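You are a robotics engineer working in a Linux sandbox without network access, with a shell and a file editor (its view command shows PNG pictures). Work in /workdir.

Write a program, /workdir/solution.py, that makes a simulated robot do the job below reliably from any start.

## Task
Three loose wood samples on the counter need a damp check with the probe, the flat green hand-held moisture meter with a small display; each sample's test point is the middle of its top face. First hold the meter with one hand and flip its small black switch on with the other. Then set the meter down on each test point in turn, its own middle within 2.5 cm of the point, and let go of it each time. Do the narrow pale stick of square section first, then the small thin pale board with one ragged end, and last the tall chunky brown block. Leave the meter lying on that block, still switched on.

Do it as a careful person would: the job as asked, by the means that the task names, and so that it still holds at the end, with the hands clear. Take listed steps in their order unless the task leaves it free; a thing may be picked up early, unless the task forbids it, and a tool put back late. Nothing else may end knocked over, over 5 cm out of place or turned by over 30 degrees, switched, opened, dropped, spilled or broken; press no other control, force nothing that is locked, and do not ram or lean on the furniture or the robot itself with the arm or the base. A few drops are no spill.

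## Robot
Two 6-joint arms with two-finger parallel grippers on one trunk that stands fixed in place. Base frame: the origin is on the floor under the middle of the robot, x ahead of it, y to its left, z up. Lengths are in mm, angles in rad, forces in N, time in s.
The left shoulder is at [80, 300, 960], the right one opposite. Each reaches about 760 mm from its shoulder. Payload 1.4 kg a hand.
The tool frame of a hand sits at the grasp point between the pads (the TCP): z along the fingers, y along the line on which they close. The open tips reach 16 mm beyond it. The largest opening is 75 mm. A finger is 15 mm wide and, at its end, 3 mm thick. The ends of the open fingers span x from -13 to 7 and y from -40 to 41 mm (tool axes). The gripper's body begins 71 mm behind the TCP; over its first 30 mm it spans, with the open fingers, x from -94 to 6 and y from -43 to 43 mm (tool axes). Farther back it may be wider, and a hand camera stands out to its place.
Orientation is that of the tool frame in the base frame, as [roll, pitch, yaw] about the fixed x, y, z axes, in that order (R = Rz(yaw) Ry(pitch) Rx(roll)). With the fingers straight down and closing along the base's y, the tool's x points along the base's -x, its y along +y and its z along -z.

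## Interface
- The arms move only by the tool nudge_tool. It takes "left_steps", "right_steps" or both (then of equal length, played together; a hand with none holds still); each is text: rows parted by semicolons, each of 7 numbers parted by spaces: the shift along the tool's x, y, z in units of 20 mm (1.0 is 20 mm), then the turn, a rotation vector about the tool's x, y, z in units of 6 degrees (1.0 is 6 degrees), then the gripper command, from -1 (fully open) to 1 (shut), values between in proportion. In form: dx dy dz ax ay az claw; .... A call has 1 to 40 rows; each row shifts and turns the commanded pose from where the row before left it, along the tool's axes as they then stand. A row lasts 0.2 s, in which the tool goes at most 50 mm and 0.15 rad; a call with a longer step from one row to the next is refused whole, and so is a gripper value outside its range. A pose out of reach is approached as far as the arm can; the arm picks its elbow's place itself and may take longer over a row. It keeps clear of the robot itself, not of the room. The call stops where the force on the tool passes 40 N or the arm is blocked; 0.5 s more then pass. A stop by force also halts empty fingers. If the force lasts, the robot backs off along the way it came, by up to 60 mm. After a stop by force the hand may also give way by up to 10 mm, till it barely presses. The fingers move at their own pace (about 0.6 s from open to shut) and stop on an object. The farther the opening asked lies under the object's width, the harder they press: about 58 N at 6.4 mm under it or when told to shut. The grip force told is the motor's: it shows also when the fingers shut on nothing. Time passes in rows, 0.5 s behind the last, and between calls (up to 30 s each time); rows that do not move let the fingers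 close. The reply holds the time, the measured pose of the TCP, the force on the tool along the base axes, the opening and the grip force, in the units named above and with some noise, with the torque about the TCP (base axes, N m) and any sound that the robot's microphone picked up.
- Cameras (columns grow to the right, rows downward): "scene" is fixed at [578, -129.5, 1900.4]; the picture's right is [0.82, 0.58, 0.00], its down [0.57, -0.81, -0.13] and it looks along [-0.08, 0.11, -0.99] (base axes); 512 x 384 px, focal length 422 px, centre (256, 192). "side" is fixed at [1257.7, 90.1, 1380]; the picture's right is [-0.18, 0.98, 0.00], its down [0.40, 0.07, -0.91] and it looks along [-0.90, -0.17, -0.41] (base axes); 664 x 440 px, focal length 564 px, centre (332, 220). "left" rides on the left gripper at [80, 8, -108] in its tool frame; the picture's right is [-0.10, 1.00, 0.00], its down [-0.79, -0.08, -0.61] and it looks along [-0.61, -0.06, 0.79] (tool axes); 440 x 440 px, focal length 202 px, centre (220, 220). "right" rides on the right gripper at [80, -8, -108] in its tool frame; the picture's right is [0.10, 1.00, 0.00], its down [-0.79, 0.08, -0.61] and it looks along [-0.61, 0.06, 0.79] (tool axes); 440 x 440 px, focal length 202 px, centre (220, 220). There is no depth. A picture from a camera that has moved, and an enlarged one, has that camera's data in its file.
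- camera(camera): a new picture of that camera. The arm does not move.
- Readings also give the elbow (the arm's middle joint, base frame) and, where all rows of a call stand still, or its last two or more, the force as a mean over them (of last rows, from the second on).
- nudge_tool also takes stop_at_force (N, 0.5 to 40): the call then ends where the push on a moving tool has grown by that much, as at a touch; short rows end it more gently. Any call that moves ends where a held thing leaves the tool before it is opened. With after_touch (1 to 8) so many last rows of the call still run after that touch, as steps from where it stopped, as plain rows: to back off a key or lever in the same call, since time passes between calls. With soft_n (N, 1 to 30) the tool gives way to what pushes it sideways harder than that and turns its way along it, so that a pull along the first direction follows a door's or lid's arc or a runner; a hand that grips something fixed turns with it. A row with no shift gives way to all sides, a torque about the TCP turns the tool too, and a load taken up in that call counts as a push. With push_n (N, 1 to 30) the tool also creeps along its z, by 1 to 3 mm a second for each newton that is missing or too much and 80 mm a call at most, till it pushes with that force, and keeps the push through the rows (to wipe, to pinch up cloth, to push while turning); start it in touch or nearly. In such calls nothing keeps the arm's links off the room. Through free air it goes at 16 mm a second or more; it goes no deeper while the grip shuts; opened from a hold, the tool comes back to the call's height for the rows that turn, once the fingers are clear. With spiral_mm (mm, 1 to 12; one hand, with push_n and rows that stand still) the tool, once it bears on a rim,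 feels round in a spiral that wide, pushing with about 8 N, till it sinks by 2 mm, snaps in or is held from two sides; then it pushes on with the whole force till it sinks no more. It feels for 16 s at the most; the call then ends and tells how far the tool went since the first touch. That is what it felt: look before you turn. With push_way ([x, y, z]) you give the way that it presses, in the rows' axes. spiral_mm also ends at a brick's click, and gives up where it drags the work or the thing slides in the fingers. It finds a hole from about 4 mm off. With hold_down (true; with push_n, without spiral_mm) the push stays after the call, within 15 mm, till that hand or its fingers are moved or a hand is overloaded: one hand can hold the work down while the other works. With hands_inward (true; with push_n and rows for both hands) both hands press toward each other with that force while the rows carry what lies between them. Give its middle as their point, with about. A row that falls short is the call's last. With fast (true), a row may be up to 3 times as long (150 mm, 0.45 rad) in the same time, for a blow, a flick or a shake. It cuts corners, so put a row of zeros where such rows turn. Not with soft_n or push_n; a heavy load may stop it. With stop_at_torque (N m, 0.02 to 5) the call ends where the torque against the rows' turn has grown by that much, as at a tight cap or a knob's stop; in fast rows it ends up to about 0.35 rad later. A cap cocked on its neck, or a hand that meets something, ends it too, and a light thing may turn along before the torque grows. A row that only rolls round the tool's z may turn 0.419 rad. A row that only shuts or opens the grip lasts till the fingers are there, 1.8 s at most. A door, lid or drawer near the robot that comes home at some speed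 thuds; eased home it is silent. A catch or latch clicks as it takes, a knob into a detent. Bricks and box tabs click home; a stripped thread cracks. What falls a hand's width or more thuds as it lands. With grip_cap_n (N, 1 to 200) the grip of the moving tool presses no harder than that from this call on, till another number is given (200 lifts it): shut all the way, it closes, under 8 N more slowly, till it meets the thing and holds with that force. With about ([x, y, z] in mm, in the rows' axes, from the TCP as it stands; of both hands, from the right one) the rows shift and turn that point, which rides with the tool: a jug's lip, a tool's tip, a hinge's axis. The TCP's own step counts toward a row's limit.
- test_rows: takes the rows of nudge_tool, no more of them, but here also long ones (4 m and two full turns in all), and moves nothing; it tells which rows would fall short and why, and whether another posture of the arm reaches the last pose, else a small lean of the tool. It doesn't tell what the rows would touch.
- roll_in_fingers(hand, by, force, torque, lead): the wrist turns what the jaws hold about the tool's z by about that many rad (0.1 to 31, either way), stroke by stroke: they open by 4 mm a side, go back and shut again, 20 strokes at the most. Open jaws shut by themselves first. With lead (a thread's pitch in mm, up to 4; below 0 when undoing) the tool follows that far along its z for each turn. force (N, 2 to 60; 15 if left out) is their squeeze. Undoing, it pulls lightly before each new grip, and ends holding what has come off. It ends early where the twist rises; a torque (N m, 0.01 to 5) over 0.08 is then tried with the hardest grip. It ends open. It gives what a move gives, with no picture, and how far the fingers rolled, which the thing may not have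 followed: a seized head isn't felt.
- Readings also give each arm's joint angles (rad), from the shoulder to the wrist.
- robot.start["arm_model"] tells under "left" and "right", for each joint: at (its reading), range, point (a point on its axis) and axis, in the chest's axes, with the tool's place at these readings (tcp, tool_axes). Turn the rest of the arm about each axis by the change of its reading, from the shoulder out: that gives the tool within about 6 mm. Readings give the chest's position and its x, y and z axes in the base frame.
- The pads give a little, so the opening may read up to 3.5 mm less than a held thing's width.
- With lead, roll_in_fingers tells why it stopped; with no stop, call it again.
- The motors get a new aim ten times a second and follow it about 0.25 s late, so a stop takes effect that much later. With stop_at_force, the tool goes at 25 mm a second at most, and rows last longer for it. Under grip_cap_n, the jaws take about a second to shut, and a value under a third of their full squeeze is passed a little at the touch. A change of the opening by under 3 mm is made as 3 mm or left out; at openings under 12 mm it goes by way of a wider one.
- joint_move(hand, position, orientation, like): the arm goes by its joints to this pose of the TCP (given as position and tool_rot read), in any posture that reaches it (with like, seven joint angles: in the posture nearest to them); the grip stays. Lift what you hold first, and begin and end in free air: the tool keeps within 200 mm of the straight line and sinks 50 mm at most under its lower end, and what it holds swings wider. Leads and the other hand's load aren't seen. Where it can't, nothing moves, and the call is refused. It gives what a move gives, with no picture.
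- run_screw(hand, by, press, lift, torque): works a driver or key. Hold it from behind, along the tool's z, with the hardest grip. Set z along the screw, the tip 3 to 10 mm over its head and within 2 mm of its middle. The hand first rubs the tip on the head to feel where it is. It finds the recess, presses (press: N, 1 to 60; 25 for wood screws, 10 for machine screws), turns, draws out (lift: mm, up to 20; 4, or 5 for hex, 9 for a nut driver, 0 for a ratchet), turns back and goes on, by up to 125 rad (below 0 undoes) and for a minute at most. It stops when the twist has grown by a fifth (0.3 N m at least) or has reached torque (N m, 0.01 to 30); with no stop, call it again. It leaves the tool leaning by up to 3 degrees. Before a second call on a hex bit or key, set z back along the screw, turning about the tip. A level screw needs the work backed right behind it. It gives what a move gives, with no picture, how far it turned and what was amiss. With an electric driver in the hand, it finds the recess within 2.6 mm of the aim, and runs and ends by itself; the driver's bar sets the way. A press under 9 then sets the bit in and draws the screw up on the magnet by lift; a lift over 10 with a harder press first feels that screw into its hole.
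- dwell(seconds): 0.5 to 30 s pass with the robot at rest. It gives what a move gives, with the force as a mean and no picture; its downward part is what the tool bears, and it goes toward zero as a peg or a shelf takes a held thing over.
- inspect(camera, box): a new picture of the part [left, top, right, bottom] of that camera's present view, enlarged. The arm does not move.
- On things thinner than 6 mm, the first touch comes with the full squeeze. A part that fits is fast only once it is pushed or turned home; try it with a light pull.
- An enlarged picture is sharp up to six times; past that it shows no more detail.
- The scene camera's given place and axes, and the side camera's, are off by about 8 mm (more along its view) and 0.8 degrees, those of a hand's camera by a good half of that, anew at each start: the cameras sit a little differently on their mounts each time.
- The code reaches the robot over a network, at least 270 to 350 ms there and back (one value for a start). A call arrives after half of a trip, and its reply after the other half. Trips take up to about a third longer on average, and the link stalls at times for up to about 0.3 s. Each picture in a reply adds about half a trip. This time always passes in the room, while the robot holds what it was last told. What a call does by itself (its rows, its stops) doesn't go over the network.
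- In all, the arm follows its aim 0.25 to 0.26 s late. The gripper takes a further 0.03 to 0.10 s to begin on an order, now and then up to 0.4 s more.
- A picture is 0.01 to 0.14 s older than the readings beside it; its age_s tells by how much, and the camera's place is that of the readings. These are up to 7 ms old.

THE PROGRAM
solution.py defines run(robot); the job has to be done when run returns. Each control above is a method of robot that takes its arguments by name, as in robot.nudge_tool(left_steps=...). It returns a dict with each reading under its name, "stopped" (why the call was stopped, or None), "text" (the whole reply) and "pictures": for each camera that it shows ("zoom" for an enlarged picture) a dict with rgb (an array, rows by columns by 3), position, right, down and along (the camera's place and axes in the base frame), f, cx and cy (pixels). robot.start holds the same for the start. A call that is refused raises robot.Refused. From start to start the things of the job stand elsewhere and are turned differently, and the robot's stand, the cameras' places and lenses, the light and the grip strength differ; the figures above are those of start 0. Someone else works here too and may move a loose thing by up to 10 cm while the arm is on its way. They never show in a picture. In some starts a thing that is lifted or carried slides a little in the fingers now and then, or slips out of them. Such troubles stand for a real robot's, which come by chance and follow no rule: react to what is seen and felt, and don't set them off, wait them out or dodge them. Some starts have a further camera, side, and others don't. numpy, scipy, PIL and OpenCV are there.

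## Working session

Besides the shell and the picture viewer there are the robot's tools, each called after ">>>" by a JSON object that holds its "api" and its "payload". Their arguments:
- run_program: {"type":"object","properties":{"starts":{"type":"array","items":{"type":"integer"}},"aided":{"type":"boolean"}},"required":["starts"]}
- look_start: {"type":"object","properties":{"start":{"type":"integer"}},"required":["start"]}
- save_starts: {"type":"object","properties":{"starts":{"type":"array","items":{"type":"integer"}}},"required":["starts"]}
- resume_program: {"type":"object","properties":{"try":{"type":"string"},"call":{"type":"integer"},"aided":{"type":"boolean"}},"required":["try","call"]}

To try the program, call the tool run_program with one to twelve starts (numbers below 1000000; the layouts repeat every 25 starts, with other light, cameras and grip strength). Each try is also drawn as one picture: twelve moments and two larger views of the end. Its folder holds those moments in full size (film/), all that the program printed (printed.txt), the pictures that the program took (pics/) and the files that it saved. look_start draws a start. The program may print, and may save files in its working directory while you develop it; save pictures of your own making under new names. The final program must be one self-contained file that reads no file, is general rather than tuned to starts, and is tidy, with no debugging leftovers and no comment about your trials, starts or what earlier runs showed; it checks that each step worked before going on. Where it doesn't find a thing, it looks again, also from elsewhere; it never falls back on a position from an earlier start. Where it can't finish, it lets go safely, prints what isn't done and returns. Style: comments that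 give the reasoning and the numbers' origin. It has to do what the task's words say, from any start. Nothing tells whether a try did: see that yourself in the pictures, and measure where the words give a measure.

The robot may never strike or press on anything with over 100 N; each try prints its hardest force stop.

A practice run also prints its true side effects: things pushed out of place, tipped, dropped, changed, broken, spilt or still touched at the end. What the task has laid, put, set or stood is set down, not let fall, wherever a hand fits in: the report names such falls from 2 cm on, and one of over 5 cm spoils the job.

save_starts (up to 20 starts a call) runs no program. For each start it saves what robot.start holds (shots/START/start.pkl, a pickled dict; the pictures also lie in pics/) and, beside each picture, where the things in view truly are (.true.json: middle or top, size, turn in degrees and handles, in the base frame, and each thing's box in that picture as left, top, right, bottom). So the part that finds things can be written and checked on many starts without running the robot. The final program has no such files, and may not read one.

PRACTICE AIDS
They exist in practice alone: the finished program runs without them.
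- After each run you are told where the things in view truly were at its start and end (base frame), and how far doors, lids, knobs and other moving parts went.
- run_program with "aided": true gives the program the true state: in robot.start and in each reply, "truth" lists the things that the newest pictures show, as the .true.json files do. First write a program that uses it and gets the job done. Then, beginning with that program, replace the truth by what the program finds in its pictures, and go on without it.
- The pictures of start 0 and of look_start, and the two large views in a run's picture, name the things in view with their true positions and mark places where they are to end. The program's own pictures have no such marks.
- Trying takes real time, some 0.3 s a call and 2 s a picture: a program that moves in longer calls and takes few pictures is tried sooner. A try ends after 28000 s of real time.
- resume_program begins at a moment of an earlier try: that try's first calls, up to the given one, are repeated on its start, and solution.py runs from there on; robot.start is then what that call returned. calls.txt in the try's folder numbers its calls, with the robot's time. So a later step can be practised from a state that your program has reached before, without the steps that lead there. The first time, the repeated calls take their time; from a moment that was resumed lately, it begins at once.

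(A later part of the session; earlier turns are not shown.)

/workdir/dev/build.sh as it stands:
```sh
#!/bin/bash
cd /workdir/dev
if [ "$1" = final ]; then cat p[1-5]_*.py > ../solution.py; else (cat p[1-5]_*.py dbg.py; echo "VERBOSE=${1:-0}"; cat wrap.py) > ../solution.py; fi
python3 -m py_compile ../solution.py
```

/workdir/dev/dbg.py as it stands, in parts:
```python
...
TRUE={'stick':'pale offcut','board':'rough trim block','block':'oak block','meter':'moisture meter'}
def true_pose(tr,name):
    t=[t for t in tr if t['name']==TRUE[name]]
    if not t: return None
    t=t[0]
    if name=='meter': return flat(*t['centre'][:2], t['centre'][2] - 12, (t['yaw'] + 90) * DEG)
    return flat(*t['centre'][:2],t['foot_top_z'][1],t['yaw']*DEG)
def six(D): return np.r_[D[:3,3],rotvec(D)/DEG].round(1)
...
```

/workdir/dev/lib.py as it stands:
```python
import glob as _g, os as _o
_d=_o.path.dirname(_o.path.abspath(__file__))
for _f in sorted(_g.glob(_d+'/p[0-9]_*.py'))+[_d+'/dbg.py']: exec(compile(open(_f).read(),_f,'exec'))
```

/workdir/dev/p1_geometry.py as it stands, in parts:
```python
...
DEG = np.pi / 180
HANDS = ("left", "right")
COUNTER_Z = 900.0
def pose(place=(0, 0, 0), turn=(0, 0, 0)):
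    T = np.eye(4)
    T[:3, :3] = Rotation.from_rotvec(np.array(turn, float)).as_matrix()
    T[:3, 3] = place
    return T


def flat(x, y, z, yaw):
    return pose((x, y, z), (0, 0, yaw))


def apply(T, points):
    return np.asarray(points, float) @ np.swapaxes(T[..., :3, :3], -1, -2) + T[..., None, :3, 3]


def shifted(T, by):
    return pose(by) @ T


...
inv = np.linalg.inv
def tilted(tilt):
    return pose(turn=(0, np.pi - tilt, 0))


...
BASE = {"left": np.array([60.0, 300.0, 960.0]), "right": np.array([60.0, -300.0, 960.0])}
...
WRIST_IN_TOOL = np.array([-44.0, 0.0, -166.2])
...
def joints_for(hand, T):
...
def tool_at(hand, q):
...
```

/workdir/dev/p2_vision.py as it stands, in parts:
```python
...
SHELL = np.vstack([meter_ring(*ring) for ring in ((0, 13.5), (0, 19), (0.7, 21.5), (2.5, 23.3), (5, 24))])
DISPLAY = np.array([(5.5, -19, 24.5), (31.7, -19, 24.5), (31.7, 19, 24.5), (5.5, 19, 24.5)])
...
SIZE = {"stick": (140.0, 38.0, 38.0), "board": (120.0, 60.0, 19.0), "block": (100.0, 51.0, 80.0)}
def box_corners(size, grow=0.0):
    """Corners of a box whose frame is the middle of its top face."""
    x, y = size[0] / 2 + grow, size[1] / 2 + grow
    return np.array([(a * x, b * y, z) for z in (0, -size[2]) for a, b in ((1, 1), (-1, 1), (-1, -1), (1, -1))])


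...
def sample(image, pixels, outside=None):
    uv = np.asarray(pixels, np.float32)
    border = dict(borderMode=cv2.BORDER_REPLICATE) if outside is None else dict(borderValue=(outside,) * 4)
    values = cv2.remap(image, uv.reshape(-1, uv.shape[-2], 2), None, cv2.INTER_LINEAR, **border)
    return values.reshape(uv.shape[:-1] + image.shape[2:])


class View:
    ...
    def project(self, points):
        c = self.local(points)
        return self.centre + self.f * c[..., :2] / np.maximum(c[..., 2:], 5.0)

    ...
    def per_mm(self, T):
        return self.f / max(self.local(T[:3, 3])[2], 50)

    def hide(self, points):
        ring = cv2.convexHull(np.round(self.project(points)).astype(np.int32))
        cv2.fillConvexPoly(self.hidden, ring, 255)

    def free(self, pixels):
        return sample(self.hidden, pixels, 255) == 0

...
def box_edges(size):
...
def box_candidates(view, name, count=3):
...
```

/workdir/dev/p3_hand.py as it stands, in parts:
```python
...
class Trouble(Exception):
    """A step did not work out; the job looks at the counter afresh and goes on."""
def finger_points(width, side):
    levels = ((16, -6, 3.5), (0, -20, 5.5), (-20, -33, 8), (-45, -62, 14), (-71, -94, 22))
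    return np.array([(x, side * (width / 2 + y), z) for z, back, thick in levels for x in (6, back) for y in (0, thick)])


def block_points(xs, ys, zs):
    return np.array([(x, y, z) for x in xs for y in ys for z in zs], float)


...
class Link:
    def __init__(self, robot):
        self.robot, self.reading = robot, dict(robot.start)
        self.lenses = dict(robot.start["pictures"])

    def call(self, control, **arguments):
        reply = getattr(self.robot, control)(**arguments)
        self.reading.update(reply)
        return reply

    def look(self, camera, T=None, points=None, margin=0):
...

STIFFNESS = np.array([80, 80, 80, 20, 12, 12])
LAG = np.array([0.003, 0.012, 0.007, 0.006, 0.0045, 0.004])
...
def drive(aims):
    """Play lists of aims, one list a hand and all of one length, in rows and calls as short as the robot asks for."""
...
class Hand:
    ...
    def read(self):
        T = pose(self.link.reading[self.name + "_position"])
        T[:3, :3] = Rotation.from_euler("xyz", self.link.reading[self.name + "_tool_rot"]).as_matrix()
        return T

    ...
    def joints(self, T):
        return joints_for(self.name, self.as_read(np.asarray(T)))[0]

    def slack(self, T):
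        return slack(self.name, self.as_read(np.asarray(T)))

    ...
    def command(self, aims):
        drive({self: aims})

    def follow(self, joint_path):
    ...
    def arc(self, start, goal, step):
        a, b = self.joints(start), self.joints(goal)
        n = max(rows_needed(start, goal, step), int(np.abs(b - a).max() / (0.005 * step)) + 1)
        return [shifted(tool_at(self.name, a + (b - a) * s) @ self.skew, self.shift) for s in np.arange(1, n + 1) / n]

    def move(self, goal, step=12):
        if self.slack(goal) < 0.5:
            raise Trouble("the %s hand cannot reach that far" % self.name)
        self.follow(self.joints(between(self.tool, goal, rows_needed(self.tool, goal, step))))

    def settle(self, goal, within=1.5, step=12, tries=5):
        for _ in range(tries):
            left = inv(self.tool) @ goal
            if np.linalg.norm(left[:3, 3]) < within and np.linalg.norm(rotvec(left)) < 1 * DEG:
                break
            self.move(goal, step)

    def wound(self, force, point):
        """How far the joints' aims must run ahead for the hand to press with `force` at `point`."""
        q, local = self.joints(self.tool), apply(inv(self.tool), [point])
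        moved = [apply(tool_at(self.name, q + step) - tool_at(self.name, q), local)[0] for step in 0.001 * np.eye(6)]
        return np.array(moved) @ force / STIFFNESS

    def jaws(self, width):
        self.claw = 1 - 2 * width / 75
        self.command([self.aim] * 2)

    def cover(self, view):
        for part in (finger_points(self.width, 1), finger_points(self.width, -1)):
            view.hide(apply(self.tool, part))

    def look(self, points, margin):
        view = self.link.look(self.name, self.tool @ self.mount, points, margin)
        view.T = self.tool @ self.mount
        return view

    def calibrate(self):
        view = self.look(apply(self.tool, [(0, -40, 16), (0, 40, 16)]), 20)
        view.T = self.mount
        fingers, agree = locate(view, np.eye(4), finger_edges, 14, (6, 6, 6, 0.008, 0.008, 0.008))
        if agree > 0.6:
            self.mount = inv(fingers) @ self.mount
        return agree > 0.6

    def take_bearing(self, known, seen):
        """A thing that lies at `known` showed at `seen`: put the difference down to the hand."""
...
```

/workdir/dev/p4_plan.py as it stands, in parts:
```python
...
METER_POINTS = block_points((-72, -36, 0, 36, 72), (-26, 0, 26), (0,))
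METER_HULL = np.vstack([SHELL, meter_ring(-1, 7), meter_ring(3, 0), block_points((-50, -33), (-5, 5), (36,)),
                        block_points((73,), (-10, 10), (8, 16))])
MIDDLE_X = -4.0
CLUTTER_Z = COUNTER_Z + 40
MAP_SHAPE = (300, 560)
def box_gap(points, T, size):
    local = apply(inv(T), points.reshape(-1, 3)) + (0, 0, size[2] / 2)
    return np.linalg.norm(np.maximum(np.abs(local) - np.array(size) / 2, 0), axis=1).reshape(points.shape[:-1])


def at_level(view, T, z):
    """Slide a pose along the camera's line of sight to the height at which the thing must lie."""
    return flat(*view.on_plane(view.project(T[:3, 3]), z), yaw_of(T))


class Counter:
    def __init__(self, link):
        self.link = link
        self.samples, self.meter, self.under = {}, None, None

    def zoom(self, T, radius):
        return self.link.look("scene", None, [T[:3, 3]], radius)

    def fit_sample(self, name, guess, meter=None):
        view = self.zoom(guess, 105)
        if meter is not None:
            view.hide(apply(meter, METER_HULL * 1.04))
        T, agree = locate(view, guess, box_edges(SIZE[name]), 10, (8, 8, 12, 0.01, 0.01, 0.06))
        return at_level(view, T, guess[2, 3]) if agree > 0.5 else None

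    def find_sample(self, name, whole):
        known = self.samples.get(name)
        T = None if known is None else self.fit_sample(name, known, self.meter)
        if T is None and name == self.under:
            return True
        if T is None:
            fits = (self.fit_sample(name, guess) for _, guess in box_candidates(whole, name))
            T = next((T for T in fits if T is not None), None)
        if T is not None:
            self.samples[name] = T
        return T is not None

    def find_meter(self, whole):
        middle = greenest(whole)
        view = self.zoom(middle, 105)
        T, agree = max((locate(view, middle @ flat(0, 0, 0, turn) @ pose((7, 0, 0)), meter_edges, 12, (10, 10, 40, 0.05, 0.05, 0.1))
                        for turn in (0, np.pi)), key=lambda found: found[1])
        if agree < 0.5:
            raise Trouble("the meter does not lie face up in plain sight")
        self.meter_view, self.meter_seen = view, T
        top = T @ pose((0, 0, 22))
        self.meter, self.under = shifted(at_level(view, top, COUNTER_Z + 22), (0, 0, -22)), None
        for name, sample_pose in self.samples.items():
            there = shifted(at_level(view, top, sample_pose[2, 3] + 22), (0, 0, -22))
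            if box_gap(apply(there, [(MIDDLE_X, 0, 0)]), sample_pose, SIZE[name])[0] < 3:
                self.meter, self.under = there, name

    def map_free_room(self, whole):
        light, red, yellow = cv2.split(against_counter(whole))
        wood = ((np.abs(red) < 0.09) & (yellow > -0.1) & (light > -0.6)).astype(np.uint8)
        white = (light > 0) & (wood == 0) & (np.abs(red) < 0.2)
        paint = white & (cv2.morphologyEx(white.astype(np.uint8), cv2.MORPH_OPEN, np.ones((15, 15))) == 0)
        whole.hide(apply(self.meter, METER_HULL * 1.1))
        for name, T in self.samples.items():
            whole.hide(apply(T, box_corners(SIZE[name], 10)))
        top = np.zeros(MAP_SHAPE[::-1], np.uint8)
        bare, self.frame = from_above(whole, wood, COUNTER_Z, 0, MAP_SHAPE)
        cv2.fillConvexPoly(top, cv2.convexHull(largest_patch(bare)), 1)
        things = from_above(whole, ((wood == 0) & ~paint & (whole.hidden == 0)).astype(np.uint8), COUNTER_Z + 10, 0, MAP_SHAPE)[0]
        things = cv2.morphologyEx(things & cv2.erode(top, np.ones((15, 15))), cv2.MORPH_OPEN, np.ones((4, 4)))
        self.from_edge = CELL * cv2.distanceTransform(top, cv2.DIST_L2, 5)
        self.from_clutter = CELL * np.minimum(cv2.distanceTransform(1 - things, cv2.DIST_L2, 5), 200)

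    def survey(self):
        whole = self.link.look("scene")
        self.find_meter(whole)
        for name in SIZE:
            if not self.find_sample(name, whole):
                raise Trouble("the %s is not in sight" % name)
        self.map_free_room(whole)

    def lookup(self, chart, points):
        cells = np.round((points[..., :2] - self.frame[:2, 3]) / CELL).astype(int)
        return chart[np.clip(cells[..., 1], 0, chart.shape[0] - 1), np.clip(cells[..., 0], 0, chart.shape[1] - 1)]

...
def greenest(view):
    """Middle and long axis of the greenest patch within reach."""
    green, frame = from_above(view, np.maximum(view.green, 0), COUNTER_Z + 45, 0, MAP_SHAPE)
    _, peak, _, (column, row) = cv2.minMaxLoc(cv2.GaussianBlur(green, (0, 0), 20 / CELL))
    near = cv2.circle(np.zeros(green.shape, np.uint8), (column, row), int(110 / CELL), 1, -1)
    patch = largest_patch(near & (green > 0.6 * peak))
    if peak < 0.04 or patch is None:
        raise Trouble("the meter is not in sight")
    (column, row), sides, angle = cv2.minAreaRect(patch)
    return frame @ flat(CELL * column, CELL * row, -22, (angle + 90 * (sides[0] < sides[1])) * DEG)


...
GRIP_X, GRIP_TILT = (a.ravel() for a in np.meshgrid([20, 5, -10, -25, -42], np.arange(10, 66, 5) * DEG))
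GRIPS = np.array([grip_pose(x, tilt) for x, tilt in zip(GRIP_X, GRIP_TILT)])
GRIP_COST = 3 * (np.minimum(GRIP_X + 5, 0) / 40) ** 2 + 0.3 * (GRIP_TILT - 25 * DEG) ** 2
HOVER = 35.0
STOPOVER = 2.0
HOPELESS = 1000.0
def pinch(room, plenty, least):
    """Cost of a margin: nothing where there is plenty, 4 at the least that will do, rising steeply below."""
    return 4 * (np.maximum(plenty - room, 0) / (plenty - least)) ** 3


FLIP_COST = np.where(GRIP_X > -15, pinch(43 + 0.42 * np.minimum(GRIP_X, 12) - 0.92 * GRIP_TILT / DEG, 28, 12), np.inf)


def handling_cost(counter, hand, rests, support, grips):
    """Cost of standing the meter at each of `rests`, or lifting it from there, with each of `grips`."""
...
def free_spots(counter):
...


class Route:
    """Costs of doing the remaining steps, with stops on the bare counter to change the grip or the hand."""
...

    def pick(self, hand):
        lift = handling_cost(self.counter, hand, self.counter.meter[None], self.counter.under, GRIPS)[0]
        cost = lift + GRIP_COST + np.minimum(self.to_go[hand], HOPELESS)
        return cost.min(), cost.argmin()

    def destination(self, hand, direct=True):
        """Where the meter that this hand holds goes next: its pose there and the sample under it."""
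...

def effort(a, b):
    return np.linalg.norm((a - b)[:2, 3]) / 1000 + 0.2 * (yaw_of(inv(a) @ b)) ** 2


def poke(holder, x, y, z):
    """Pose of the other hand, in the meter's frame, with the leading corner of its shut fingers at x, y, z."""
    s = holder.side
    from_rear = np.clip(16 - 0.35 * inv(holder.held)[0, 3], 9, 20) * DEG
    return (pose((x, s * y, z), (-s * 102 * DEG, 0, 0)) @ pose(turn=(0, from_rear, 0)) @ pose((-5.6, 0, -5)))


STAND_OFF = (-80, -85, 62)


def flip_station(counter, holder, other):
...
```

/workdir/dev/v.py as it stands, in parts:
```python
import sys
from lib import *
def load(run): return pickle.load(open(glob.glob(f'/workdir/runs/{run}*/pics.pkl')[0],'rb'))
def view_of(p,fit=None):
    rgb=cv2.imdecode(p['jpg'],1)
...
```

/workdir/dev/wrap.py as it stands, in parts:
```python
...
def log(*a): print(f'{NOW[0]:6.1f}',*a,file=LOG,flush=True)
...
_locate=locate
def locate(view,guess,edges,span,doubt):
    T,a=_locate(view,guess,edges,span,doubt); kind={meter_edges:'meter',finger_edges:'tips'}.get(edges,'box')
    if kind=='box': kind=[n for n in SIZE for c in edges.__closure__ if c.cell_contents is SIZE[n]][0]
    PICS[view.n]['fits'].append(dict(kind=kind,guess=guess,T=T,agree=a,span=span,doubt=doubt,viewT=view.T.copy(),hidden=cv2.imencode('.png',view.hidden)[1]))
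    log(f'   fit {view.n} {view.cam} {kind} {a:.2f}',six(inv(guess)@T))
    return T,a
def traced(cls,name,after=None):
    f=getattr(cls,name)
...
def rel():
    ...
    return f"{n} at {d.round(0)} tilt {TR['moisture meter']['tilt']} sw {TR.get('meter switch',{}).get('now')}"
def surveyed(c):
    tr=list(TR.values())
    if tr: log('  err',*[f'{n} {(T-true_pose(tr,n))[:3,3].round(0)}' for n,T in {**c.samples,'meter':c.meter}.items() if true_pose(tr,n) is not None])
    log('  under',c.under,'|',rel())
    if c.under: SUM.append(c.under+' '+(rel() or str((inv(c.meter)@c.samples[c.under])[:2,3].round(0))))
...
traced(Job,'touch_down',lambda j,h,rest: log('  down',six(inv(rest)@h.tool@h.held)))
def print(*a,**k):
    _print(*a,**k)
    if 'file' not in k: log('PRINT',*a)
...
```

```bash
cd /workdir/dev; grep -E "FORCE|unit|!!" ../runs/011_start6/log.txt; grep -A3 "FORCE" ../runs/011_start6/log.txt | grep " at " | cut -c1-120| tail -8; grep pic ../runs/011_start6/log.txt | tail -16 | awk '{printf "%s:%s:%s ",$3,$4,$6}'
```

```text
  61.4 unit [-0.15 -0.19  2.6  11.31 -0.35 -0.06] [ -7.29   0.13  -0.82  -0.53 -12.79   0.33]
  62.8 FORCE 0 sw -0.0 pt seen [-53.2   5.7  32.7] read [-50.9   4.2  32.3] holder [ 0.6  0.  -0.7  0.1 -0.2  0. ] other [ 1.2 -0.6 -0.7] dq [-1. -2.  7. -8.  2. -1.] [-4. -0. -0.  3.  5. -0.]
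  65.3 FORCE 2 sw 0.2 pt seen [-49.7   3.7  33.5] read [-47.1   2.9  32.4] holder [-0.2 -0.2 -0.5 -0.1 -0.1 -0.1] other [ 4.4 -1.8 -0.3] dq [-0. -2.  6. -5. -2.  2.] [-8. -0. -0.  4.  2. -5.]
  67.7 FORCE 4 sw 0.3 pt seen [-49.3   3.9  33.4] read [-46.1   3.3  32.5] holder [ 1.2 -1.5 -0.5 -0.2 -0.4 -0.3] other [ 6.6 -2.5 -0.4] dq [ -2.  -3.   7. -11.  -4.   2.] [-10.  -0.  -3.   8.  -3.  -5.]
  70.1 FORCE 6 sw 0.9 pt seen [-49.3   2.4  34. ] read [-44.5   1.8  32.3] holder [ 2.6 -1.1 -0.1 -0.3 -0.9 -0.2] other [ 9.3 -3.5 -0.6] dq [  0.  -6.  11. -20.  -7.   2.] [-15.  -1.  -5.  15.  -4.  -5.]
  72.5 FORCE 8 sw 1.4 pt seen [-48.5   2.9  34. ] read [-42.7   1.7  32.1] holder [ 3.1 -2.  -0.7 -0.6 -1.  -0.3] other [11.5 -4.4 -1.4] dq [ -1.  -6.  14. -25. -10.   1.] [-18.   0.  -5.  14.  -4.  -3.]
  74.9 FORCE 11 sw 2.5 pt seen [-48.4   2.7  34.3] read [-40.7   0.7  32. ] holder [ 5.9 -3.2 -0.9 -0.8 -1.6 -0.3] other [15.8 -6.4 -2.1] dq [ -1.  -7.  17. -38. -14.  -1.] [-25.   0.  -6.  19.  -9.  -6.]
  77.3    !! {'heard': 'click'} None
  77.3 FORCE 14 sw 50.0 pt seen [-36.6   3.3  37.3] read [-30.2  -0.2  35. ] holder [ 3.9 -5.8 -1.7 -1.4 -1.2 -0.3] other [24.4 -9.4  0.6] dq [ -3.  -8.  20. -34. -24.  -5.] [-36.   1. -10.  13. -20.  -3.]
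  72.5       r 3 at [434.  207.4 975.6] lag [ 37.  -27.1   1. ] F [-8.9, -0.8, 0.7] w 0.0
  74.9       l 3 at [505.5 192.7 962.2] lag [-39.4  11.   -1.7] F [11.2, -3.4, 0.8] w 52.9
  74.9       r 3 at [437.9 204.6 974.9] lag [ 48.4 -37.9   3.1] F [-8.6, 1.1, 1.5] w 0.0
  77.3       l 3 at [503.2 190.7 961.3] lag [-47.   15.   -2.7] F [11.4, -2.4, -0.2] w 52.9
  77.3       r 3 at [445.7 199.9 977.6] lag [ 55.3 -47.3   1.8] F [-10.6, 0.2, 1.5] w 0.0
  80.6       l 5 at [500.9 194.7 963.1] lag [1.1 2.  7.9] F [3.4, -0.7, -1.5] w 52.9
  80.6       r 5 at [428.3 212.2 978.6] lag [-0.7  1.1 -5.5] F [0.9, 1.1, 1.6] w 0.0
  82.0       r 3 at [413.  210.3 977.2] lag [-0.8 -1.3  6.1] F [3.7, 4.9, -2.8] w 0.0
18:right:-0.0 19:right:-0.0 20:right:0.2 21:right:0.2 22:right:0.3 23:right:0.3 24:right:0.8 25:right:0.9 26:right:1.4 27:right:1.4 28:right:2.5 29:right:2.5 30:right:50.0 31:right:50.0 32:right:50.0 33:left:50.0 
```

```bash
cd /workdir/dev; python3 v.py 011 12,13,17,29,30,31,32,33 4 400 nofit
```

```text
(no output)
```

View /workdir/dev/t.png

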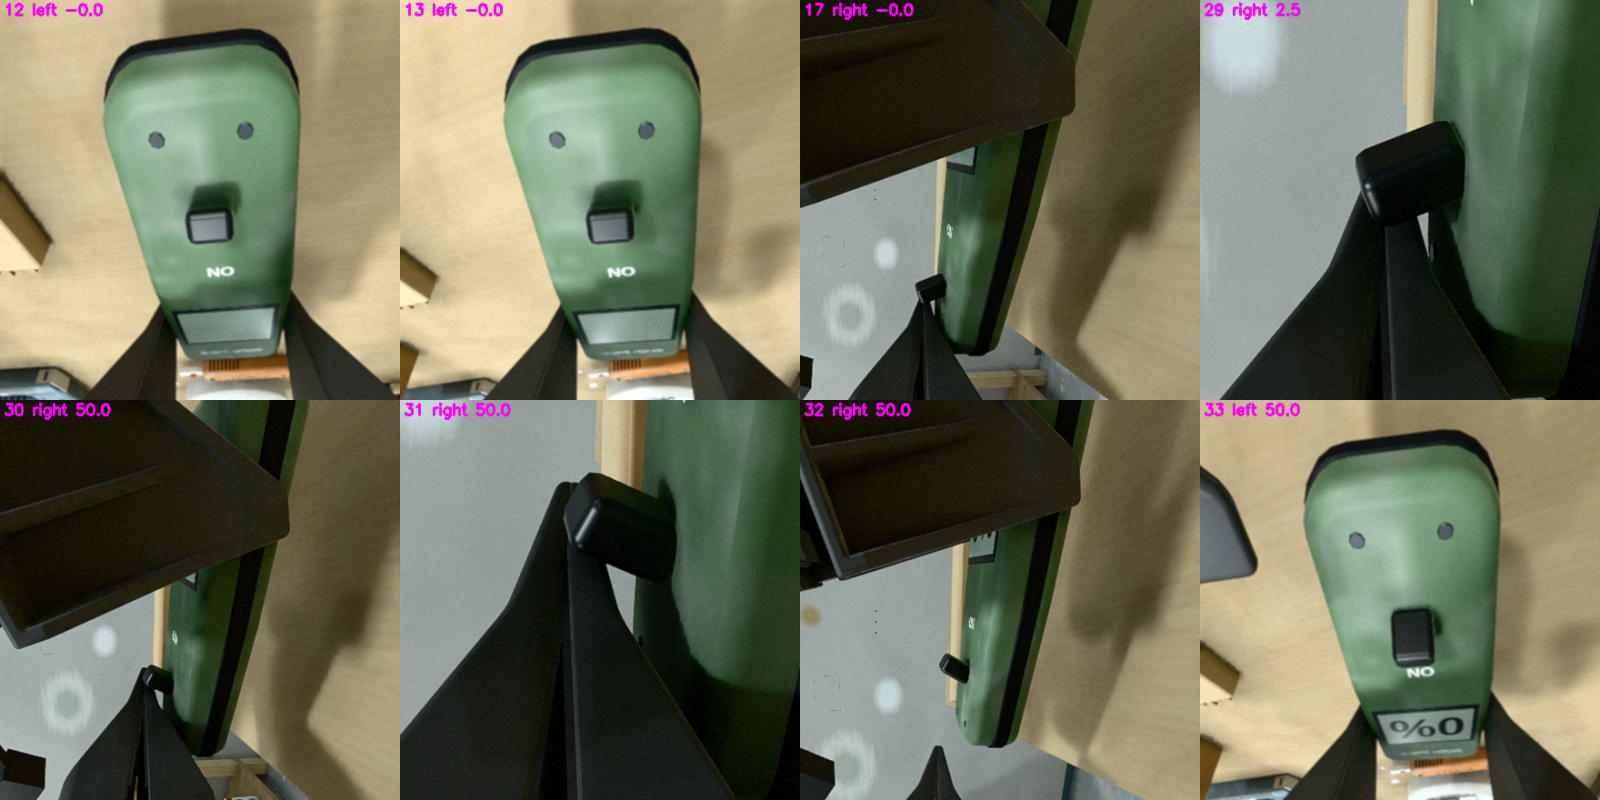

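```bash
cd /workdir/dev
python3 - <<'EOF'
from lib import *
for f in sorted(glob.glob('/workdir/runs/006_start*/log.pkl'))+['/workdir/runs/007_start6/pics.pkl']:
    L=pickle.load(open(f,'rb')); last={}; prevT=None
    for i,e in enumerate(L):
        tr=e['truth']; tr=list(tr.values()) if isinstance(tr,dict) else tr
        for t in tr:
            if t['name'] in TRUE.values():
                c=np.array(t['centre'])
                if t['name'] in last and np.linalg.norm(c-last[t['name']][0])>8 and not ('007' in f and 'meter' in t['name']):
                    print(f[14:26],t['name'],last[t['name']],'->',c,i,e.get('tag'),e['cam'],t['yaw'])
                last[t['name']]=(c,i,t['yaw'])
EOF
tail -32 ../runs/007_start6/log.txt | cut -c1-150 | grep -v "^ *File\|~~"
```

```text
006_start1/l moisture meter (array([549., 146., 912.]), 6, -90.0) -> [609. 166. 912.] 7 hand moisture meter left -89.0
006_start1/l moisture meter (array([609., 166., 912.]), 7, -89.0) -> [642. 176. 912.] 8 hand pale offcut left -89.0
006_start11/ moisture meter (array([574., -12., 912.]), 7, -90.0) -> [515.  24. 912.] 8 hand pale offcut left -89.0
006_start8/l moisture meter (array([547., 120., 912.]), 7, -90.0) -> [583. 166. 912.] 8 hand pale offcut left -87.0
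007_start6/p oak block (array([536., -72., 940.]), 13, -4.0) -> [562. -27. 940.] 14 None right -4.0
    hand.follow(hand.joints(best[1]))
    moved, taken_up = self.command(aims)
    try: return _cmd(self,aims)
    raise Trouble("the %s hand was stopped: %s" % (self.name, reply["stopped"]))
<run_path>.Trouble: the left hand was stopped: stopped in row 8 (left hand): the held thing left the tool; the commanded pose is now the measured one

During handling of the above exception, another exception occurred:

Traceback (most recent call last):
RuntimeError: still holding
```

```bash
cd /workdir/dev; mkdir -p old/v1; cp p[1-5]_*.py wrap.py old/v1/; python3 - <<'EOF'
s=open('p2_vision.py').read()
s=s.replace('''    def hide(self, points):
        ring = cv2.convexHull(np.round(self.project(points)).astype(np.int32))
        cv2.fillConvexPoly(self.hidden, ring, 255)
''','''    def hide(self, points, margin=0):
        ring = cv2.convexHull(np.round(self.project(points)).astype(np.int32))
        cv2.fillConvexPoly(self.hidden, ring, 255)
        cv2.polylines(self.hidden, [ring], True, 255, 1 + int(2 * margin * self.per_mm(pose(np.mean(points, 0)))))
''')
s=s.replace('''def locate(view''','''def shown(view, T, edges):
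    """For each edge of the model, the share that is neither hidden nor outside the picture."""
    return np.array([view.free(view.project(apply(T, points))).mean() for points, _, _ in edges(view, T) if len(points)] or [0])


def ink(view, T):
    """Share of the display that thin dark strokes cover."""
    x, y = np.mgrid[7.5:30:0.5, -17:17.1:0.5]
    patch = sample(view.tone, view.project(apply(T, np.dstack([x, y, 0 * x + DISPLAY[0, 2]])))).mean(-1)
    strokes = cv2.morphologyEx(patch, cv2.MORPH_BLACKHAT, np.ones((13, 13)))
    return (strokes[6:-6, 6:-6] > 0.2).mean()


def locate(view''')
open('p2_vision.py','w').write(s)

s=open('p3_hand.py').read()
s=s.replace("[80, 80, 80, 20, 12, 12]","[80, 80, 80, 10, 10, 10]")
s=s.replace('''    def look(self, points, margin):
        view = self.link.look(self.name, self.tool @ self.mount, points, margin)
        view.T = self.tool @ self.mount
        return view
''','''    def cover_from_afar(self, view):
        elbow = self.link.reading[self.name + "_elbow"] + self.shift
        view.hide(apply(self.tool, self.points()), 12)
        view.hide([apply(self.tool, [WRIST_IN_TOOL])[0], elbow], 65)
        view.hide([BASE[self.name], elbow], 65)
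        if self.held is not None:
            view.hide(apply(self.tool @ self.held, METER_HULL), 12)

    def look(self, points=None, margin=0):
        view = self.link.look(self.name, self.tool @ self.mount, points, margin)
        view.T = self.tool @ self.mount
        self.cover(view)
        return view
''')
s=s.replace('''        view.T = self.mount
        fingers''','''        view.T, view.hidden[:] = self.mount, 0
        fingers''')
s=s.replace('''        self.reading.update(reply)
''','''        self.reading.update(reply)
        self.clicks += "click" in reply.get("heard", "")
''').replace("self.robot, self.reading = robot, dict(robot.start)","self.robot, self.reading, self.clicks = robot, dict(robot.start), 0")
open('p3_hand.py','w').write(s)

s=open('p4_plan.py').read()
a=s.index("class Counter:"); b=s.index("    def map_free_room")
s=s[:a]+'''class Counter:
    def __init__(self):
        self.samples, self.meter, self.under, self.lit = {}, None, None, False

    def fit_sample(self, eye, name, guess):
        view = eye([guess[:3, 3]], 105)
        if self.meter is not None:
            view.hide(apply(self.meter, METER_HULL), 2)
        T, agree = locate(view, guess, box_edges(SIZE[name]), 10, (8, 8, 12, 0.01, 0.01, 0.06))
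        return at_level(view, T, guess[2, 3]), agree, shown(view, guess, box_edges(SIZE[name])).mean()

    def has_left(self, eye, name):
        _, agree, in_sight = self.fit_sample(eye, name, self.samples[name])
        return in_sight > 0.4 and agree < 0.4

    def find_sample(self, eye, whole, name):
        def guesses():
            if name in self.samples:
                yield self.samples[name]
            if name != self.under:
                yield from (guess for _, guess in box_candidates(whole, name))

        for guess in guesses():
            T, agree, in_sight = self.fit_sample(eye, name, guess)
            if agree > 0.5 and (in_sight > 0.6 or name == self.under):
                self.samples[name] = T
                return True
        return name == self.under

    def find_meter(self, eye, whole):
        middle = greenest(whole)
        if middle is None:
            return False
        view = eye([middle[:3, 3]], 105)
        T, agree = max((locate(view, middle @ flat(0, 0, 0, turn) @ pose((7, 0, 0)), meter_edges, 12, (10, 10, 40, 0.05, 0.05, 0.1))
                        for turn in (0, np.pi)), key=lambda found: found[1])
        if agree < 0.5:
            return False
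        self.lit = ink(view, T) > LIT
        top = T @ pose((0, 0, 22))
        self.meter, self.under = shifted(at_level(view, top, COUNTER_Z + 22), (0, 0, -22)), None
        for name, sample_pose in self.samples.items():
            there = shifted(at_level(view, top, sample_pose[2, 3] + 22), (0, 0, -22))
            if box_gap(apply(there, [(MIDDLE_X, 0, 0)]), sample_pose, SIZE[name])[0] < 3:
                self.meter, self.under = there, name
        return True

    def search(self, eye, wanted):
        """Look for the wanted things through this eye; returns those that it did not find."""
        whole = eye()
        return [name for name in wanted
                if not (self.find_meter(eye, whole) if name == "meter" else self.find_sample(eye, whole, name))]

'''+s[b:]
a=s.index("    def survey(self):"); b=s.index("    def lookup")
s=s[:a]+s[b:]
s=s.replace('''        whole.hide(apply(self.meter, METER_HULL * 1.1))
''','''        if self.meter is not None:
            whole.hide(apply(self.meter, METER_HULL), 6)
''')
s=s.replace('''        raise Trouble("the meter is not in sight")''','''        return None''')
s=s.replace("MIDDLE_X = -4.0","MIDDLE_X = -4.0\nLIT = 0.08")
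s=s.replace("STAND_OFF = (-80, -85, 62)","STAND_OFF = (-80, -85, 62)\nLEVER = (-50.5, 5, 31)")
open('p4_plan.py','w').write(s)
EOF
cat > p5_job.py <<'EOF'


# ---------------------------------------------------------------- the job
STEPS = ("switch", "stick", "board", "block")
LOOSE = (12, 12, 12, 0.06, 0.06, 0.06)
ROUNDS = 24


class Job:
    def __init__(self, robot):
        self.link = Link(robot)
        self.hands = [Hand(self.link, name) for name in HANDS]
        self.counter = Counter()
        self.steps = list(STEPS)
        self.placed, self.doubted = set(), set()
        self.laid_on, self.setbacks, self.failed_grips = None, 0, []

    @property
    def holder(self):
        return next((hand for hand in self.hands if hand.held is not None), None)

    def other(self, hand):
        return self.hands[hand is self.hands[0]]

    # ------------------------------------------------------------ moving about
    def room(self, hand, path):
        points = hand.points()
        if hand.held is not None:
            points = np.vstack([points, apply(hand.held, METER_POINTS)])
        points = apply(np.array(path), points)
        room = self.counter.room(points)
        if self.counter.meter is not None:
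            room = np.minimum(room, box_gap(points, self.counter.meter @ pose((0, 0, 34)), (146, 54, 34)).min(-1))
        return room

    def raised(self, hand, T, level):
        T = shifted(T, (0, 0, max(level - T[2, 3], 0)))
        inward = (BASE[hand.name] - T[:3, 3]) * (1, 1, 0)
        options = [shifted(T, inward * share) for share in np.arange(0, 0.3, 0.005)]
        return next((T for T in options if hand.slack(T) > 8), T)

    def rise(self, hand, by):
        hand.move(self.raised(hand, hand.tool, hand.tool[2, 3] + by), 6)

    def travel(self, hand, goal):
        start, best = hand.tool, (np.inf, None)
        for level in (0, 980, 1005, 1030, 1055, 1080, 1110):
            stops = [start] + [self.raised(hand, T, level) for T in (start, goal) if T[2, 3] < level] + [goal]
            path = [T for a, b in zip(stops, stops[1:]) for T in hand.arc(a, b, 16)]
            room = self.room(hand, [start] + path)
            places = np.array([start] + path)[:, :3, 3]
            from_ends = [room[k] + 0.2 * np.linalg.norm(places - places[k], axis=1) - 3 for k in (0, -1)]
            lack = (np.minimum(28, np.minimum(*from_ends)) - room).max()
            if lack < best[0] - 1:
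                best = lack, path
            if lack <= 0:
                break
        hand.follow(hand.joints(best[1]))

    def park(self, hand):
        goal = pose((290, hand.side * 360, 1100), (0, 0, hand.side * 0.2)) @ tilted(55 * DEG)
        if np.linalg.norm((hand.tool - goal)[:3, 3]) > 60:
            if self.holder and self.other(hand).tool[2, 3] > 0 and np.linalg.norm((hand.tool - self.holder.tool)[:3, 3]) < 130:
                hand.move(shifted(hand.tool @ pose((-15, 0, -70)), (0, 0, 25)), 8)
            if hand.tool[2, 3] < 1030:
                self.rise(hand, 1040 - hand.tool[2, 3])
            if self.counter.samples:
                self.travel(hand, goal)
            else:
                hand.follow(hand.joints(hand.arc(hand.tool, goal, 20)))
        if hand.claw > -1:
            hand.jaws(75)

    def wake(self, hand):
        hand.move(shifted(hand.tool, (0, 0, 100)), 20)
        x = hand.tool[0, 3] + 10
        for y, tilt in ((310, 20), (250, 10), (340, 30)):
            hand.follow(hand.joints(hand.arc(hand.tool, pose((x, hand.side * y, 1040)) @ tilted(tilt * DEG), 20)))
            if hand.calibrate():
                break

    # ------------------------------------------------------------ looking from above
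    def scene(self, points=None, margin=0):
        view = self.link.look("scene", None, points, margin)
        for hand in self.hands:
            hand.cover_from_afar(view)
        return view

    def survey(self):
        self.counter.meter = self.counter.under = None
        missing = self.counter.search(self.scene, ["meter", *SIZE])
        for hand in self.hands:
            for y in (250, 60):
                if missing:
                    hand.follow(hand.joints(hand.arc(hand.tool, pose((480, hand.side * y, 1130)) @ tilted(50 * DEG), 20)))
                    missing = self.counter.search(hand.look, missing)
            self.park(hand)
        if missing:
            raise Trouble("not in sight: the " + ", the ".join(missing))
        self.counter.map_free_room(self.scene())

    def look_out(self, hand):
        missing = self.counter.search(self.scene, [name for name in SIZE if name in self.doubted])
        been = [self.counter.samples[name] for name in missing]
        for _ in range(3):
            if missing:
                spots = [shifted(T, (0, 0, 105)) @ inv(hand.held) for T in free_spots(self.counter)[0]]
                spots = [T for T in spots if hand.slack(T) > 10] or [hand.tool]
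                self.rise(hand, max(spots[0][2, 3] - hand.tool[2, 3], 0))
                been.append(max(spots, key=lambda T: min(from_arm(hand, T, B) for B in been)))
                self.travel(hand, been[-1])
                missing = self.counter.search(self.scene, missing)
        if missing:
            raise Trouble("not in sight: the " + ", the ".join(missing))

    def watch(self):
        for name in SIZE:
            if name not in self.doubted and name != self.counter.under and self.counter.has_left(self.scene, name):
                self.doubted.add(name)
                raise Trouble("the %s is not where it was" % name)

    # ------------------------------------------------------------ looking with the hands
    def sight_meter(self, hand, meter, span):
        view = hand.look(apply(meter, SHELL), 12 + span)
        if self.holder:
            self.holder.cover(view)
        seen, agree = locate(view, meter, meter_edges, span, LOOSE)
        limit = (25 if hand in self.placed else 35) + 12 * self.setbacks
        if agree < 0.5 or np.linalg.norm((seen - meter)[:2, 3]) > limit:
            raise Trouble("the meter is not where it was")
        meter = hand.take_bearing(meter, seen)
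        if self.other(hand) not in self.placed:
            self.other(hand).shift = hand.shift.copy()
        self.placed.add(hand)
        return meter

    def check_hold(self, hand):
        if not 38 < hand.width < 60:
            raise Trouble("the meter is not in the hand")
        meter = hand.tool @ hand.held
        view = hand.look(apply(meter, SHELL), 15)
        seen, agree = locate(view, meter, meter_edges, 0, LOOSE)
        if agree < 0.6:
            swings = [hand.tool @ pose(turn=(0, a * DEG, 0)) @ hand.held for a in (0, -12, 12, -25, 25)]
            seen, agree = max((locate(view, T, meter_edges, 15, LOOSE) for T in swings), key=lambda found: found[1])
        if agree < 0.45:
            raise Trouble("the meter has turned in the hand")
        hand.held = inv(hand.tool) @ seen
        return ink(view, seen) > LIT

    def sample_view(self, hand, tool, view):
        view.T, view.hidden[:] = tool @ hand.mount, 0
        for part in (finger_points(hand.width, 1), finger_points(hand.width, -1), apply(hand.held, METER_HULL)):
            view.hide(apply(tool, part), 1.5)
        return view

    def sight_sample(self, hand, name, rest):
        top, edges = self.counter.samples[name], box_edges(SIZE[name])
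        view = View(self.link.lenses[hand.name])
        options = []
        for offset in block_points((-20, 20, 55), (-105, -70, 0, 70, 105), (45, 80)):
            tool = rest @ pose(offset) @ inv(hand.held)
            if hand.slack(tool) > 6 and self.room(hand, [tool])[0] > 24:
                merit = np.sqrt(shown(self.sample_view(hand, tool, view), top, edges)).sum()
                edge = self.counter.lookup(self.counter.from_edge, (tool @ hand.held)[:3, 3])
                options.append((merit - np.linalg.norm(offset) / 70 - np.linalg.norm((tool - hand.tool)[:3, 3]) / 200 - pinch(edge, 70, 25), tool))
        for _ in range(2):
            if options:
                tool = max(options, key=lambda option: option[0])[1]
                options = [option for option in options if np.linalg.norm((option[1] - tool)[:3, 3]) > 60]
                self.travel(hand, tool)
                self.check_hold(hand)
                self.watch()
                view = self.sample_view(hand, hand.tool, hand.look(apply(top, box_corners(SIZE[name])), 25))
                seen, agree = locate(view, top, edges, 30, (8, 8, 10, 0.03, 0.03, 0.03))
                if agree > 0.5:
                    hand.take_bearing(top, seen)
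                    return
        if name not in self.doubted:
            self.doubted.add(name)
            raise Trouble("the hand's camera does not find the " + name)

    # ------------------------------------------------------------ the steps
    def fetch(self):
        route = Route(self.counter, self.hands, self.steps)
        hand = min(self.hands, key=lambda h: route.pick(h, self.failed_grips)[0])
        meter, (cost, grip) = self.counter.meter, route.pick(hand, self.failed_grips)
        if cost == np.inf:
            raise Trouble("the meter is out of reach")
        above = [self.raised(hand, meter @ pose((-20, 0, 0)) @ GRIPS[grip], meter[2, 3] + z) for z in (95, 115, 135, 155)]
        self.travel(hand, next((T for T in above if self.room(hand, [T])[0] > 35), above[-1]))
        meter = self.sight_meter(hand, meter, 45)
        self.watch()
        cost, grip = Route(self.counter, self.hands, self.steps).pick(hand, self.failed_grips)
        if cost == np.inf:
            raise Trouble("the meter is out of the %s hand's reach" % hand.name)
        self.travel(hand, meter @ pose((0, 0, HOVER)) @ GRIPS[grip])
        meter = self.sight_meter(hand, meter, 15)
        self.failed_grips.append((hand, grip))
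        for height in (HOVER, 14, 0):
            hand.settle(meter @ pose((0, 0, height)) @ GRIPS[grip], 2.5 if height else 1.5, 6, 3)
            meter = self.sight_meter(hand, meter, 8)
        hand.settle(meter @ GRIPS[grip], 1.5, 6, 2)
        miss = np.abs((inv(meter) @ hand.tool - GRIPS[grip])[:3, 3])
        if np.any(miss > (10, 7, 6)):
            raise Trouble("the fingers did not get down beside the meter")
        hand.held, self.counter.meter, self.counter.under = inv(hand.tool) @ meter, None, None
        hand.jaws(0)
        self.check_hold(hand)
        self.rise(hand, HOVER + 5)
        self.check_hold(hand)
        self.failed_grips.pop()

    def press(self, holder, other):
        meter = holder.tool @ holder.held
        lever = apply(meter, [LEVER])[0]
        way = meter[:3, :3] @ (1, 0, -0.15)
        per_newton = {holder: holder.wound(-way, lever), other: other.wound(way, lever)}
        base = {hand: joints_for(hand.name, hand.aim)[0] for hand in per_newton}
        clicks, force = self.link.clicks, 0

        def ramp(to):
            forces = np.linspace(force, to, 2 + int(abs(to - force) / 0.7))[1:]
            drive({hand: [tool_at(hand.name, base[hand] + f * per_newton[hand]) for f in forces] for hand in base})
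            return to

        while force < 32 and self.link.clicks == clicks and holder.width > 38:
            force = ramp(force + 2)
            meter = holder.tool @ holder.held
            view = other.look(apply(meter, SHELL), 15)
            holder.cover(view)
            seen, agree = locate(view, meter, meter_edges, 8, LOOSE)
            x, y, z = apply(inv(seen) @ other.tool, [PUSH_POINT])[0]
            if agree < 0.4 or x > LEVER[0] + 9 or holder.side * y < -4 or z > 36:
                break
        ramp(0)
        return self.link.clicks > clicks

    def flip(self, holder, other):
        self.travel(holder, flip_station(self.counter, holder, other) @ inv(holder.held))
        if self.check_hold(holder):
            return
        self.steps = list(STEPS)
        meter = holder.tool @ holder.held
        other.jaws(0)
        self.travel(other, self.raised(other, meter @ poke(holder, *STAND_OFF) @ pose((0, 0, -40)), 1040))
        self.watch()
        other.move(meter @ poke(holder, *STAND_OFF), 10)
        for _ in range(3):
            self.check_hold(holder)
            meter = self.sight_meter(other, holder.tool @ holder.held, 35)
            for place in ((-66, -38, 42), (-61, 5, 36), (-56, 5, 31.5)):
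                other.settle(meter @ poke(holder, *place), 1.5, 6)
                meter = self.sight_meter(other, meter, 6)
            other.move(meter @ poke(holder, *LEVER), 3)
            self.press(holder, other)
            meter = holder.tool @ holder.held
            other.move(other.tool @ pose((-6, 0, -40)), 6)
            other.move(meter @ poke(holder, *STAND_OFF), 10)
            if self.check_hold(holder):
                return self.park(other)
        raise Trouble("the switch did not go over")

    def touch_down(self, hand, lowest):
        start, asked = hand.tool[2, 3], 0.0
        while asked - (start - hand.tool[2, 3]) < 9:
            if hand.tool[2, 3] < lowest:
                raise Trouble("there is nothing under the meter")
            hand.command([shifted(hand.aim, (0, 0, -2)), shifted(hand.aim, (0, 0, -4))])
            asked += 4
        hand.command([shifted(hand.aim, (0, 0, 8))])

    def release(self, hand):
        self.counter.meter, hand.held = hand.tool @ hand.held, None
        hand.jaws(75)
        self.rise(hand, HOVER + 10)

    def deliver(self, hand, direct):
        rest, support = Route(self.counter, self.hands, self.steps).destination(hand, direct)
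        self.watch()
        if support:
            self.sight_sample(hand, support, rest)
        self.travel(hand, rest @ pose((0, 0, HOVER)) @ inv(hand.held))
        self.watch()
        self.check_hold(hand)
        hand.settle(rest @ pose((0, 0, 14)) @ inv(hand.held), 1.5, 6)
        self.check_hold(hand)
        goal = rest @ inv(hand.held)
        hand.move(shifted(goal, (0, 0, 7)), 4)
        self.touch_down(hand, goal[2, 3] - (13 if support else 30))
        self.release(hand)
        self.laid_on = support

    def take_stock(self):
        counter, laid_on, self.laid_on = self.counter, self.laid_on, None
        if laid_on and laid_on == counter.under:
            if np.linalg.norm((counter.meter @ pose((MIDDLE_X, 0, 0)) - counter.samples[laid_on])[:2, 3]) < 14:
                self.steps.pop(0)

    def round(self):
        for hand in self.hands:
            if hand.held is not None and hand.width < 4:
                hand.held = None
        for hand in self.hands:
            if hand.held is None:
                self.park(hand)
        if self.holder:
            self.look_out(self.holder)
            self.check_hold(self.holder)
        else:
            self.survey()
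            self.take_stock()
            if not self.steps:
                return
            self.fetch()
        hand = self.holder
        if self.steps[0] == "switch" and fit_to_flip(hand):
            self.flip(hand, self.other(hand))
            self.steps.pop(0)
        self.deliver(hand, True)
        self.doubted.clear()

    def work(self):
        for hand in self.hands:
            self.wake(hand)
        for _ in range(ROUNDS):
            try:
                self.round()
                self.setbacks = 0
            except Trouble as trouble:
                print("trouble:", trouble)
                self.setbacks += 1
            if not self.steps or self.setbacks > 5:
                break


def run(robot):
    Job(robot).work()
EOF
python3 - <<'EOF'
s=open('/workdir/dev/p4_plan.py').read()
s=s.replace('''    def pick(self, hand):
        lift = handling_cost(self.counter, hand, self.counter.meter[None], self.counter.under, GRIPS)[0]
        cost = lift + GRIP_COST + np.minimum(self.to_go[hand], HOPELESS)
''','''    def pick(self, hand, failed):
        lift = handling_cost(self.counter, hand, self.counter.meter[None], self.counter.under, GRIPS)[0]
        cost = lift + GRIP_COST + np.minimum(self.to_go[hand], HOPELESS)
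        for grip in (grip for who, grip in failed if who is hand):
            cost[(GRIP_X == GRIP_X[grip]) & (np.abs(GRIP_TILT - GRIP_TILT[grip]) < 12 * DEG)] += STOPOVER
''')
s=s.replace('''FLIP_COST = np.where(GRIP_X > -15, pinch(43 + 0.42 * np.minimum(GRIP_X, 12) - 0.92 * GRIP_TILT / DEG, 28, 12), np.inf)
''','''def flip_room(x, tilt):
    return np.where(x > -17, 43 + 0.42 * np.minimum(x, 12) - 0.92 * tilt / DEG, 0)


def fit_to_flip(hand):
    grip = inv(hand.held)
    return flip_room(grip[0, 3], np.arctan2(grip[0, 2], -grip[2, 2])) > 9


FLIP_COST = np.where(flip_room(GRIP_X, GRIP_TILT) > 12, pinch(flip_room(GRIP_X, GRIP_TILT), 26, 12), np.inf)
''')
s=s.replace("pose((-5.6, 0, -5)))","pose(-PUSH_POINT))").replace("def poke(holder","PUSH_POINT = np.array([5.6, 0, 5])\n\n\ndef poke(holder")
s=s.replace('''def effort(a, b):''','''def from_arm(hand, tool, T):
    """How far T lies, seen from above, from the line between the shoulder and the tool."""
    return np.linalg.norm(np.linspace(BASE[hand.name], tool[:3, 3], 20)[:, :2] - T[:2, 3], axis=1).min()


def effort(a, b):''')
open('/workdir/dev/p4_plan.py','w').write(s)
s=open('/workdir/dev/p5_job.py').read()
s=s.replace("self.holder and self.other(hand).tool[2, 3] > 0 and np.linalg.norm((hand.tool - self.holder.tool)[:3, 3]) < 130","np.linalg.norm((hand.tool - self.other(hand).tool)[:3, 3]) < 170 and hand.tool[2, 2] > -0.4")
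open('/workdir/dev/p5_job.py','w').write(s)

w=open('/workdir/dev/wrap.py').read()
a=w.index("def surveyed(c):"); b=w.index("def print(")
w=w[:a]+'''def surveyed(j):
    tr=list(TR.values()); c=j.counter
    if tr: log('  err',*[f'{n} {(T-true_pose(tr,n))[:3,3].round(0)}' for n,T in {**c.samples,'meter':c.meter}.items() if true_pose(tr,n) is not None])
    log('  under',c.under,'lit',c.lit,'|',rel())
    if c.under: SUM.append(c.under+' '+(rel() or str((inv(c.meter)@c.samples[c.under])[:2,3].round(0))))
SUM=[]
traced(Job,'survey',surveyed)
traced(Job,'fetch',lambda j: log('  held',j.holder.name,six(inv(j.holder.held)),'skew',six(j.holder.skew)[3:],'shift',j.holder.shift.round(1),'w',j.holder.width))
for n in ('flip','deliver','sight_sample','look_out','press'): traced(Job,n)
traced(Job,'touch_down',lambda j,h,low: log('  down',(h.tool[2,3]-low-13).round(1),six(h.tool@h.held)))
_ink=ink
def ink(view,T):
    v=_ink(view,T); log('   ink',view.n,view.cam,round(v,3),TR.get('meter switch',{}).get('now')); return v
_fs=Counter.fit_sample
def fs(self,eye,name,guess):
    r=_fs(self,eye,name,guess); tr=list(TR.values()); P=true_pose(tr,name) if tr else None
    log('     sample',name,'agree %.2f shown %.2f'%r[1:],'' if P is None else 'off %.0f'%np.linalg.norm((P-guess)[:2,3])); return r
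Counter.fit_sample=fs
_pick=Route.pick
def rp(self,hand,failed):
    c,g=_pick(self,hand,failed); log('   route',hand.name,round(c,1),GRIP_X[g],round(GRIP_TILT[g]/DEG)); return c,g
Route.pick=rp
_wound=Hand.wound
'''+w[b:]
w=w.replace("    log(f'   fit {view.n} {view.cam} {kind} {a:.2f}',six(inv(guess)@T))","""    import sys
    f=sys._getframe(1); extra=''
    if f.f_code.co_name=='press': extra=f"FORCE {f.f_locals['force']} pt {apply(inv(T)@f.f_locals['other'].tool,[PUSH_POINT])[0].round(1)} sw {TR.get('meter switch',{}).get('now')}"
    log(f'   fit {view.n} {view.cam} {kind} {a:.2f}',six(inv(guess)@T),extra)""")
open('/workdir/dev/wrap.py','w').write(w)
EOF
./build.sh 0
```

```text
(no output)
```

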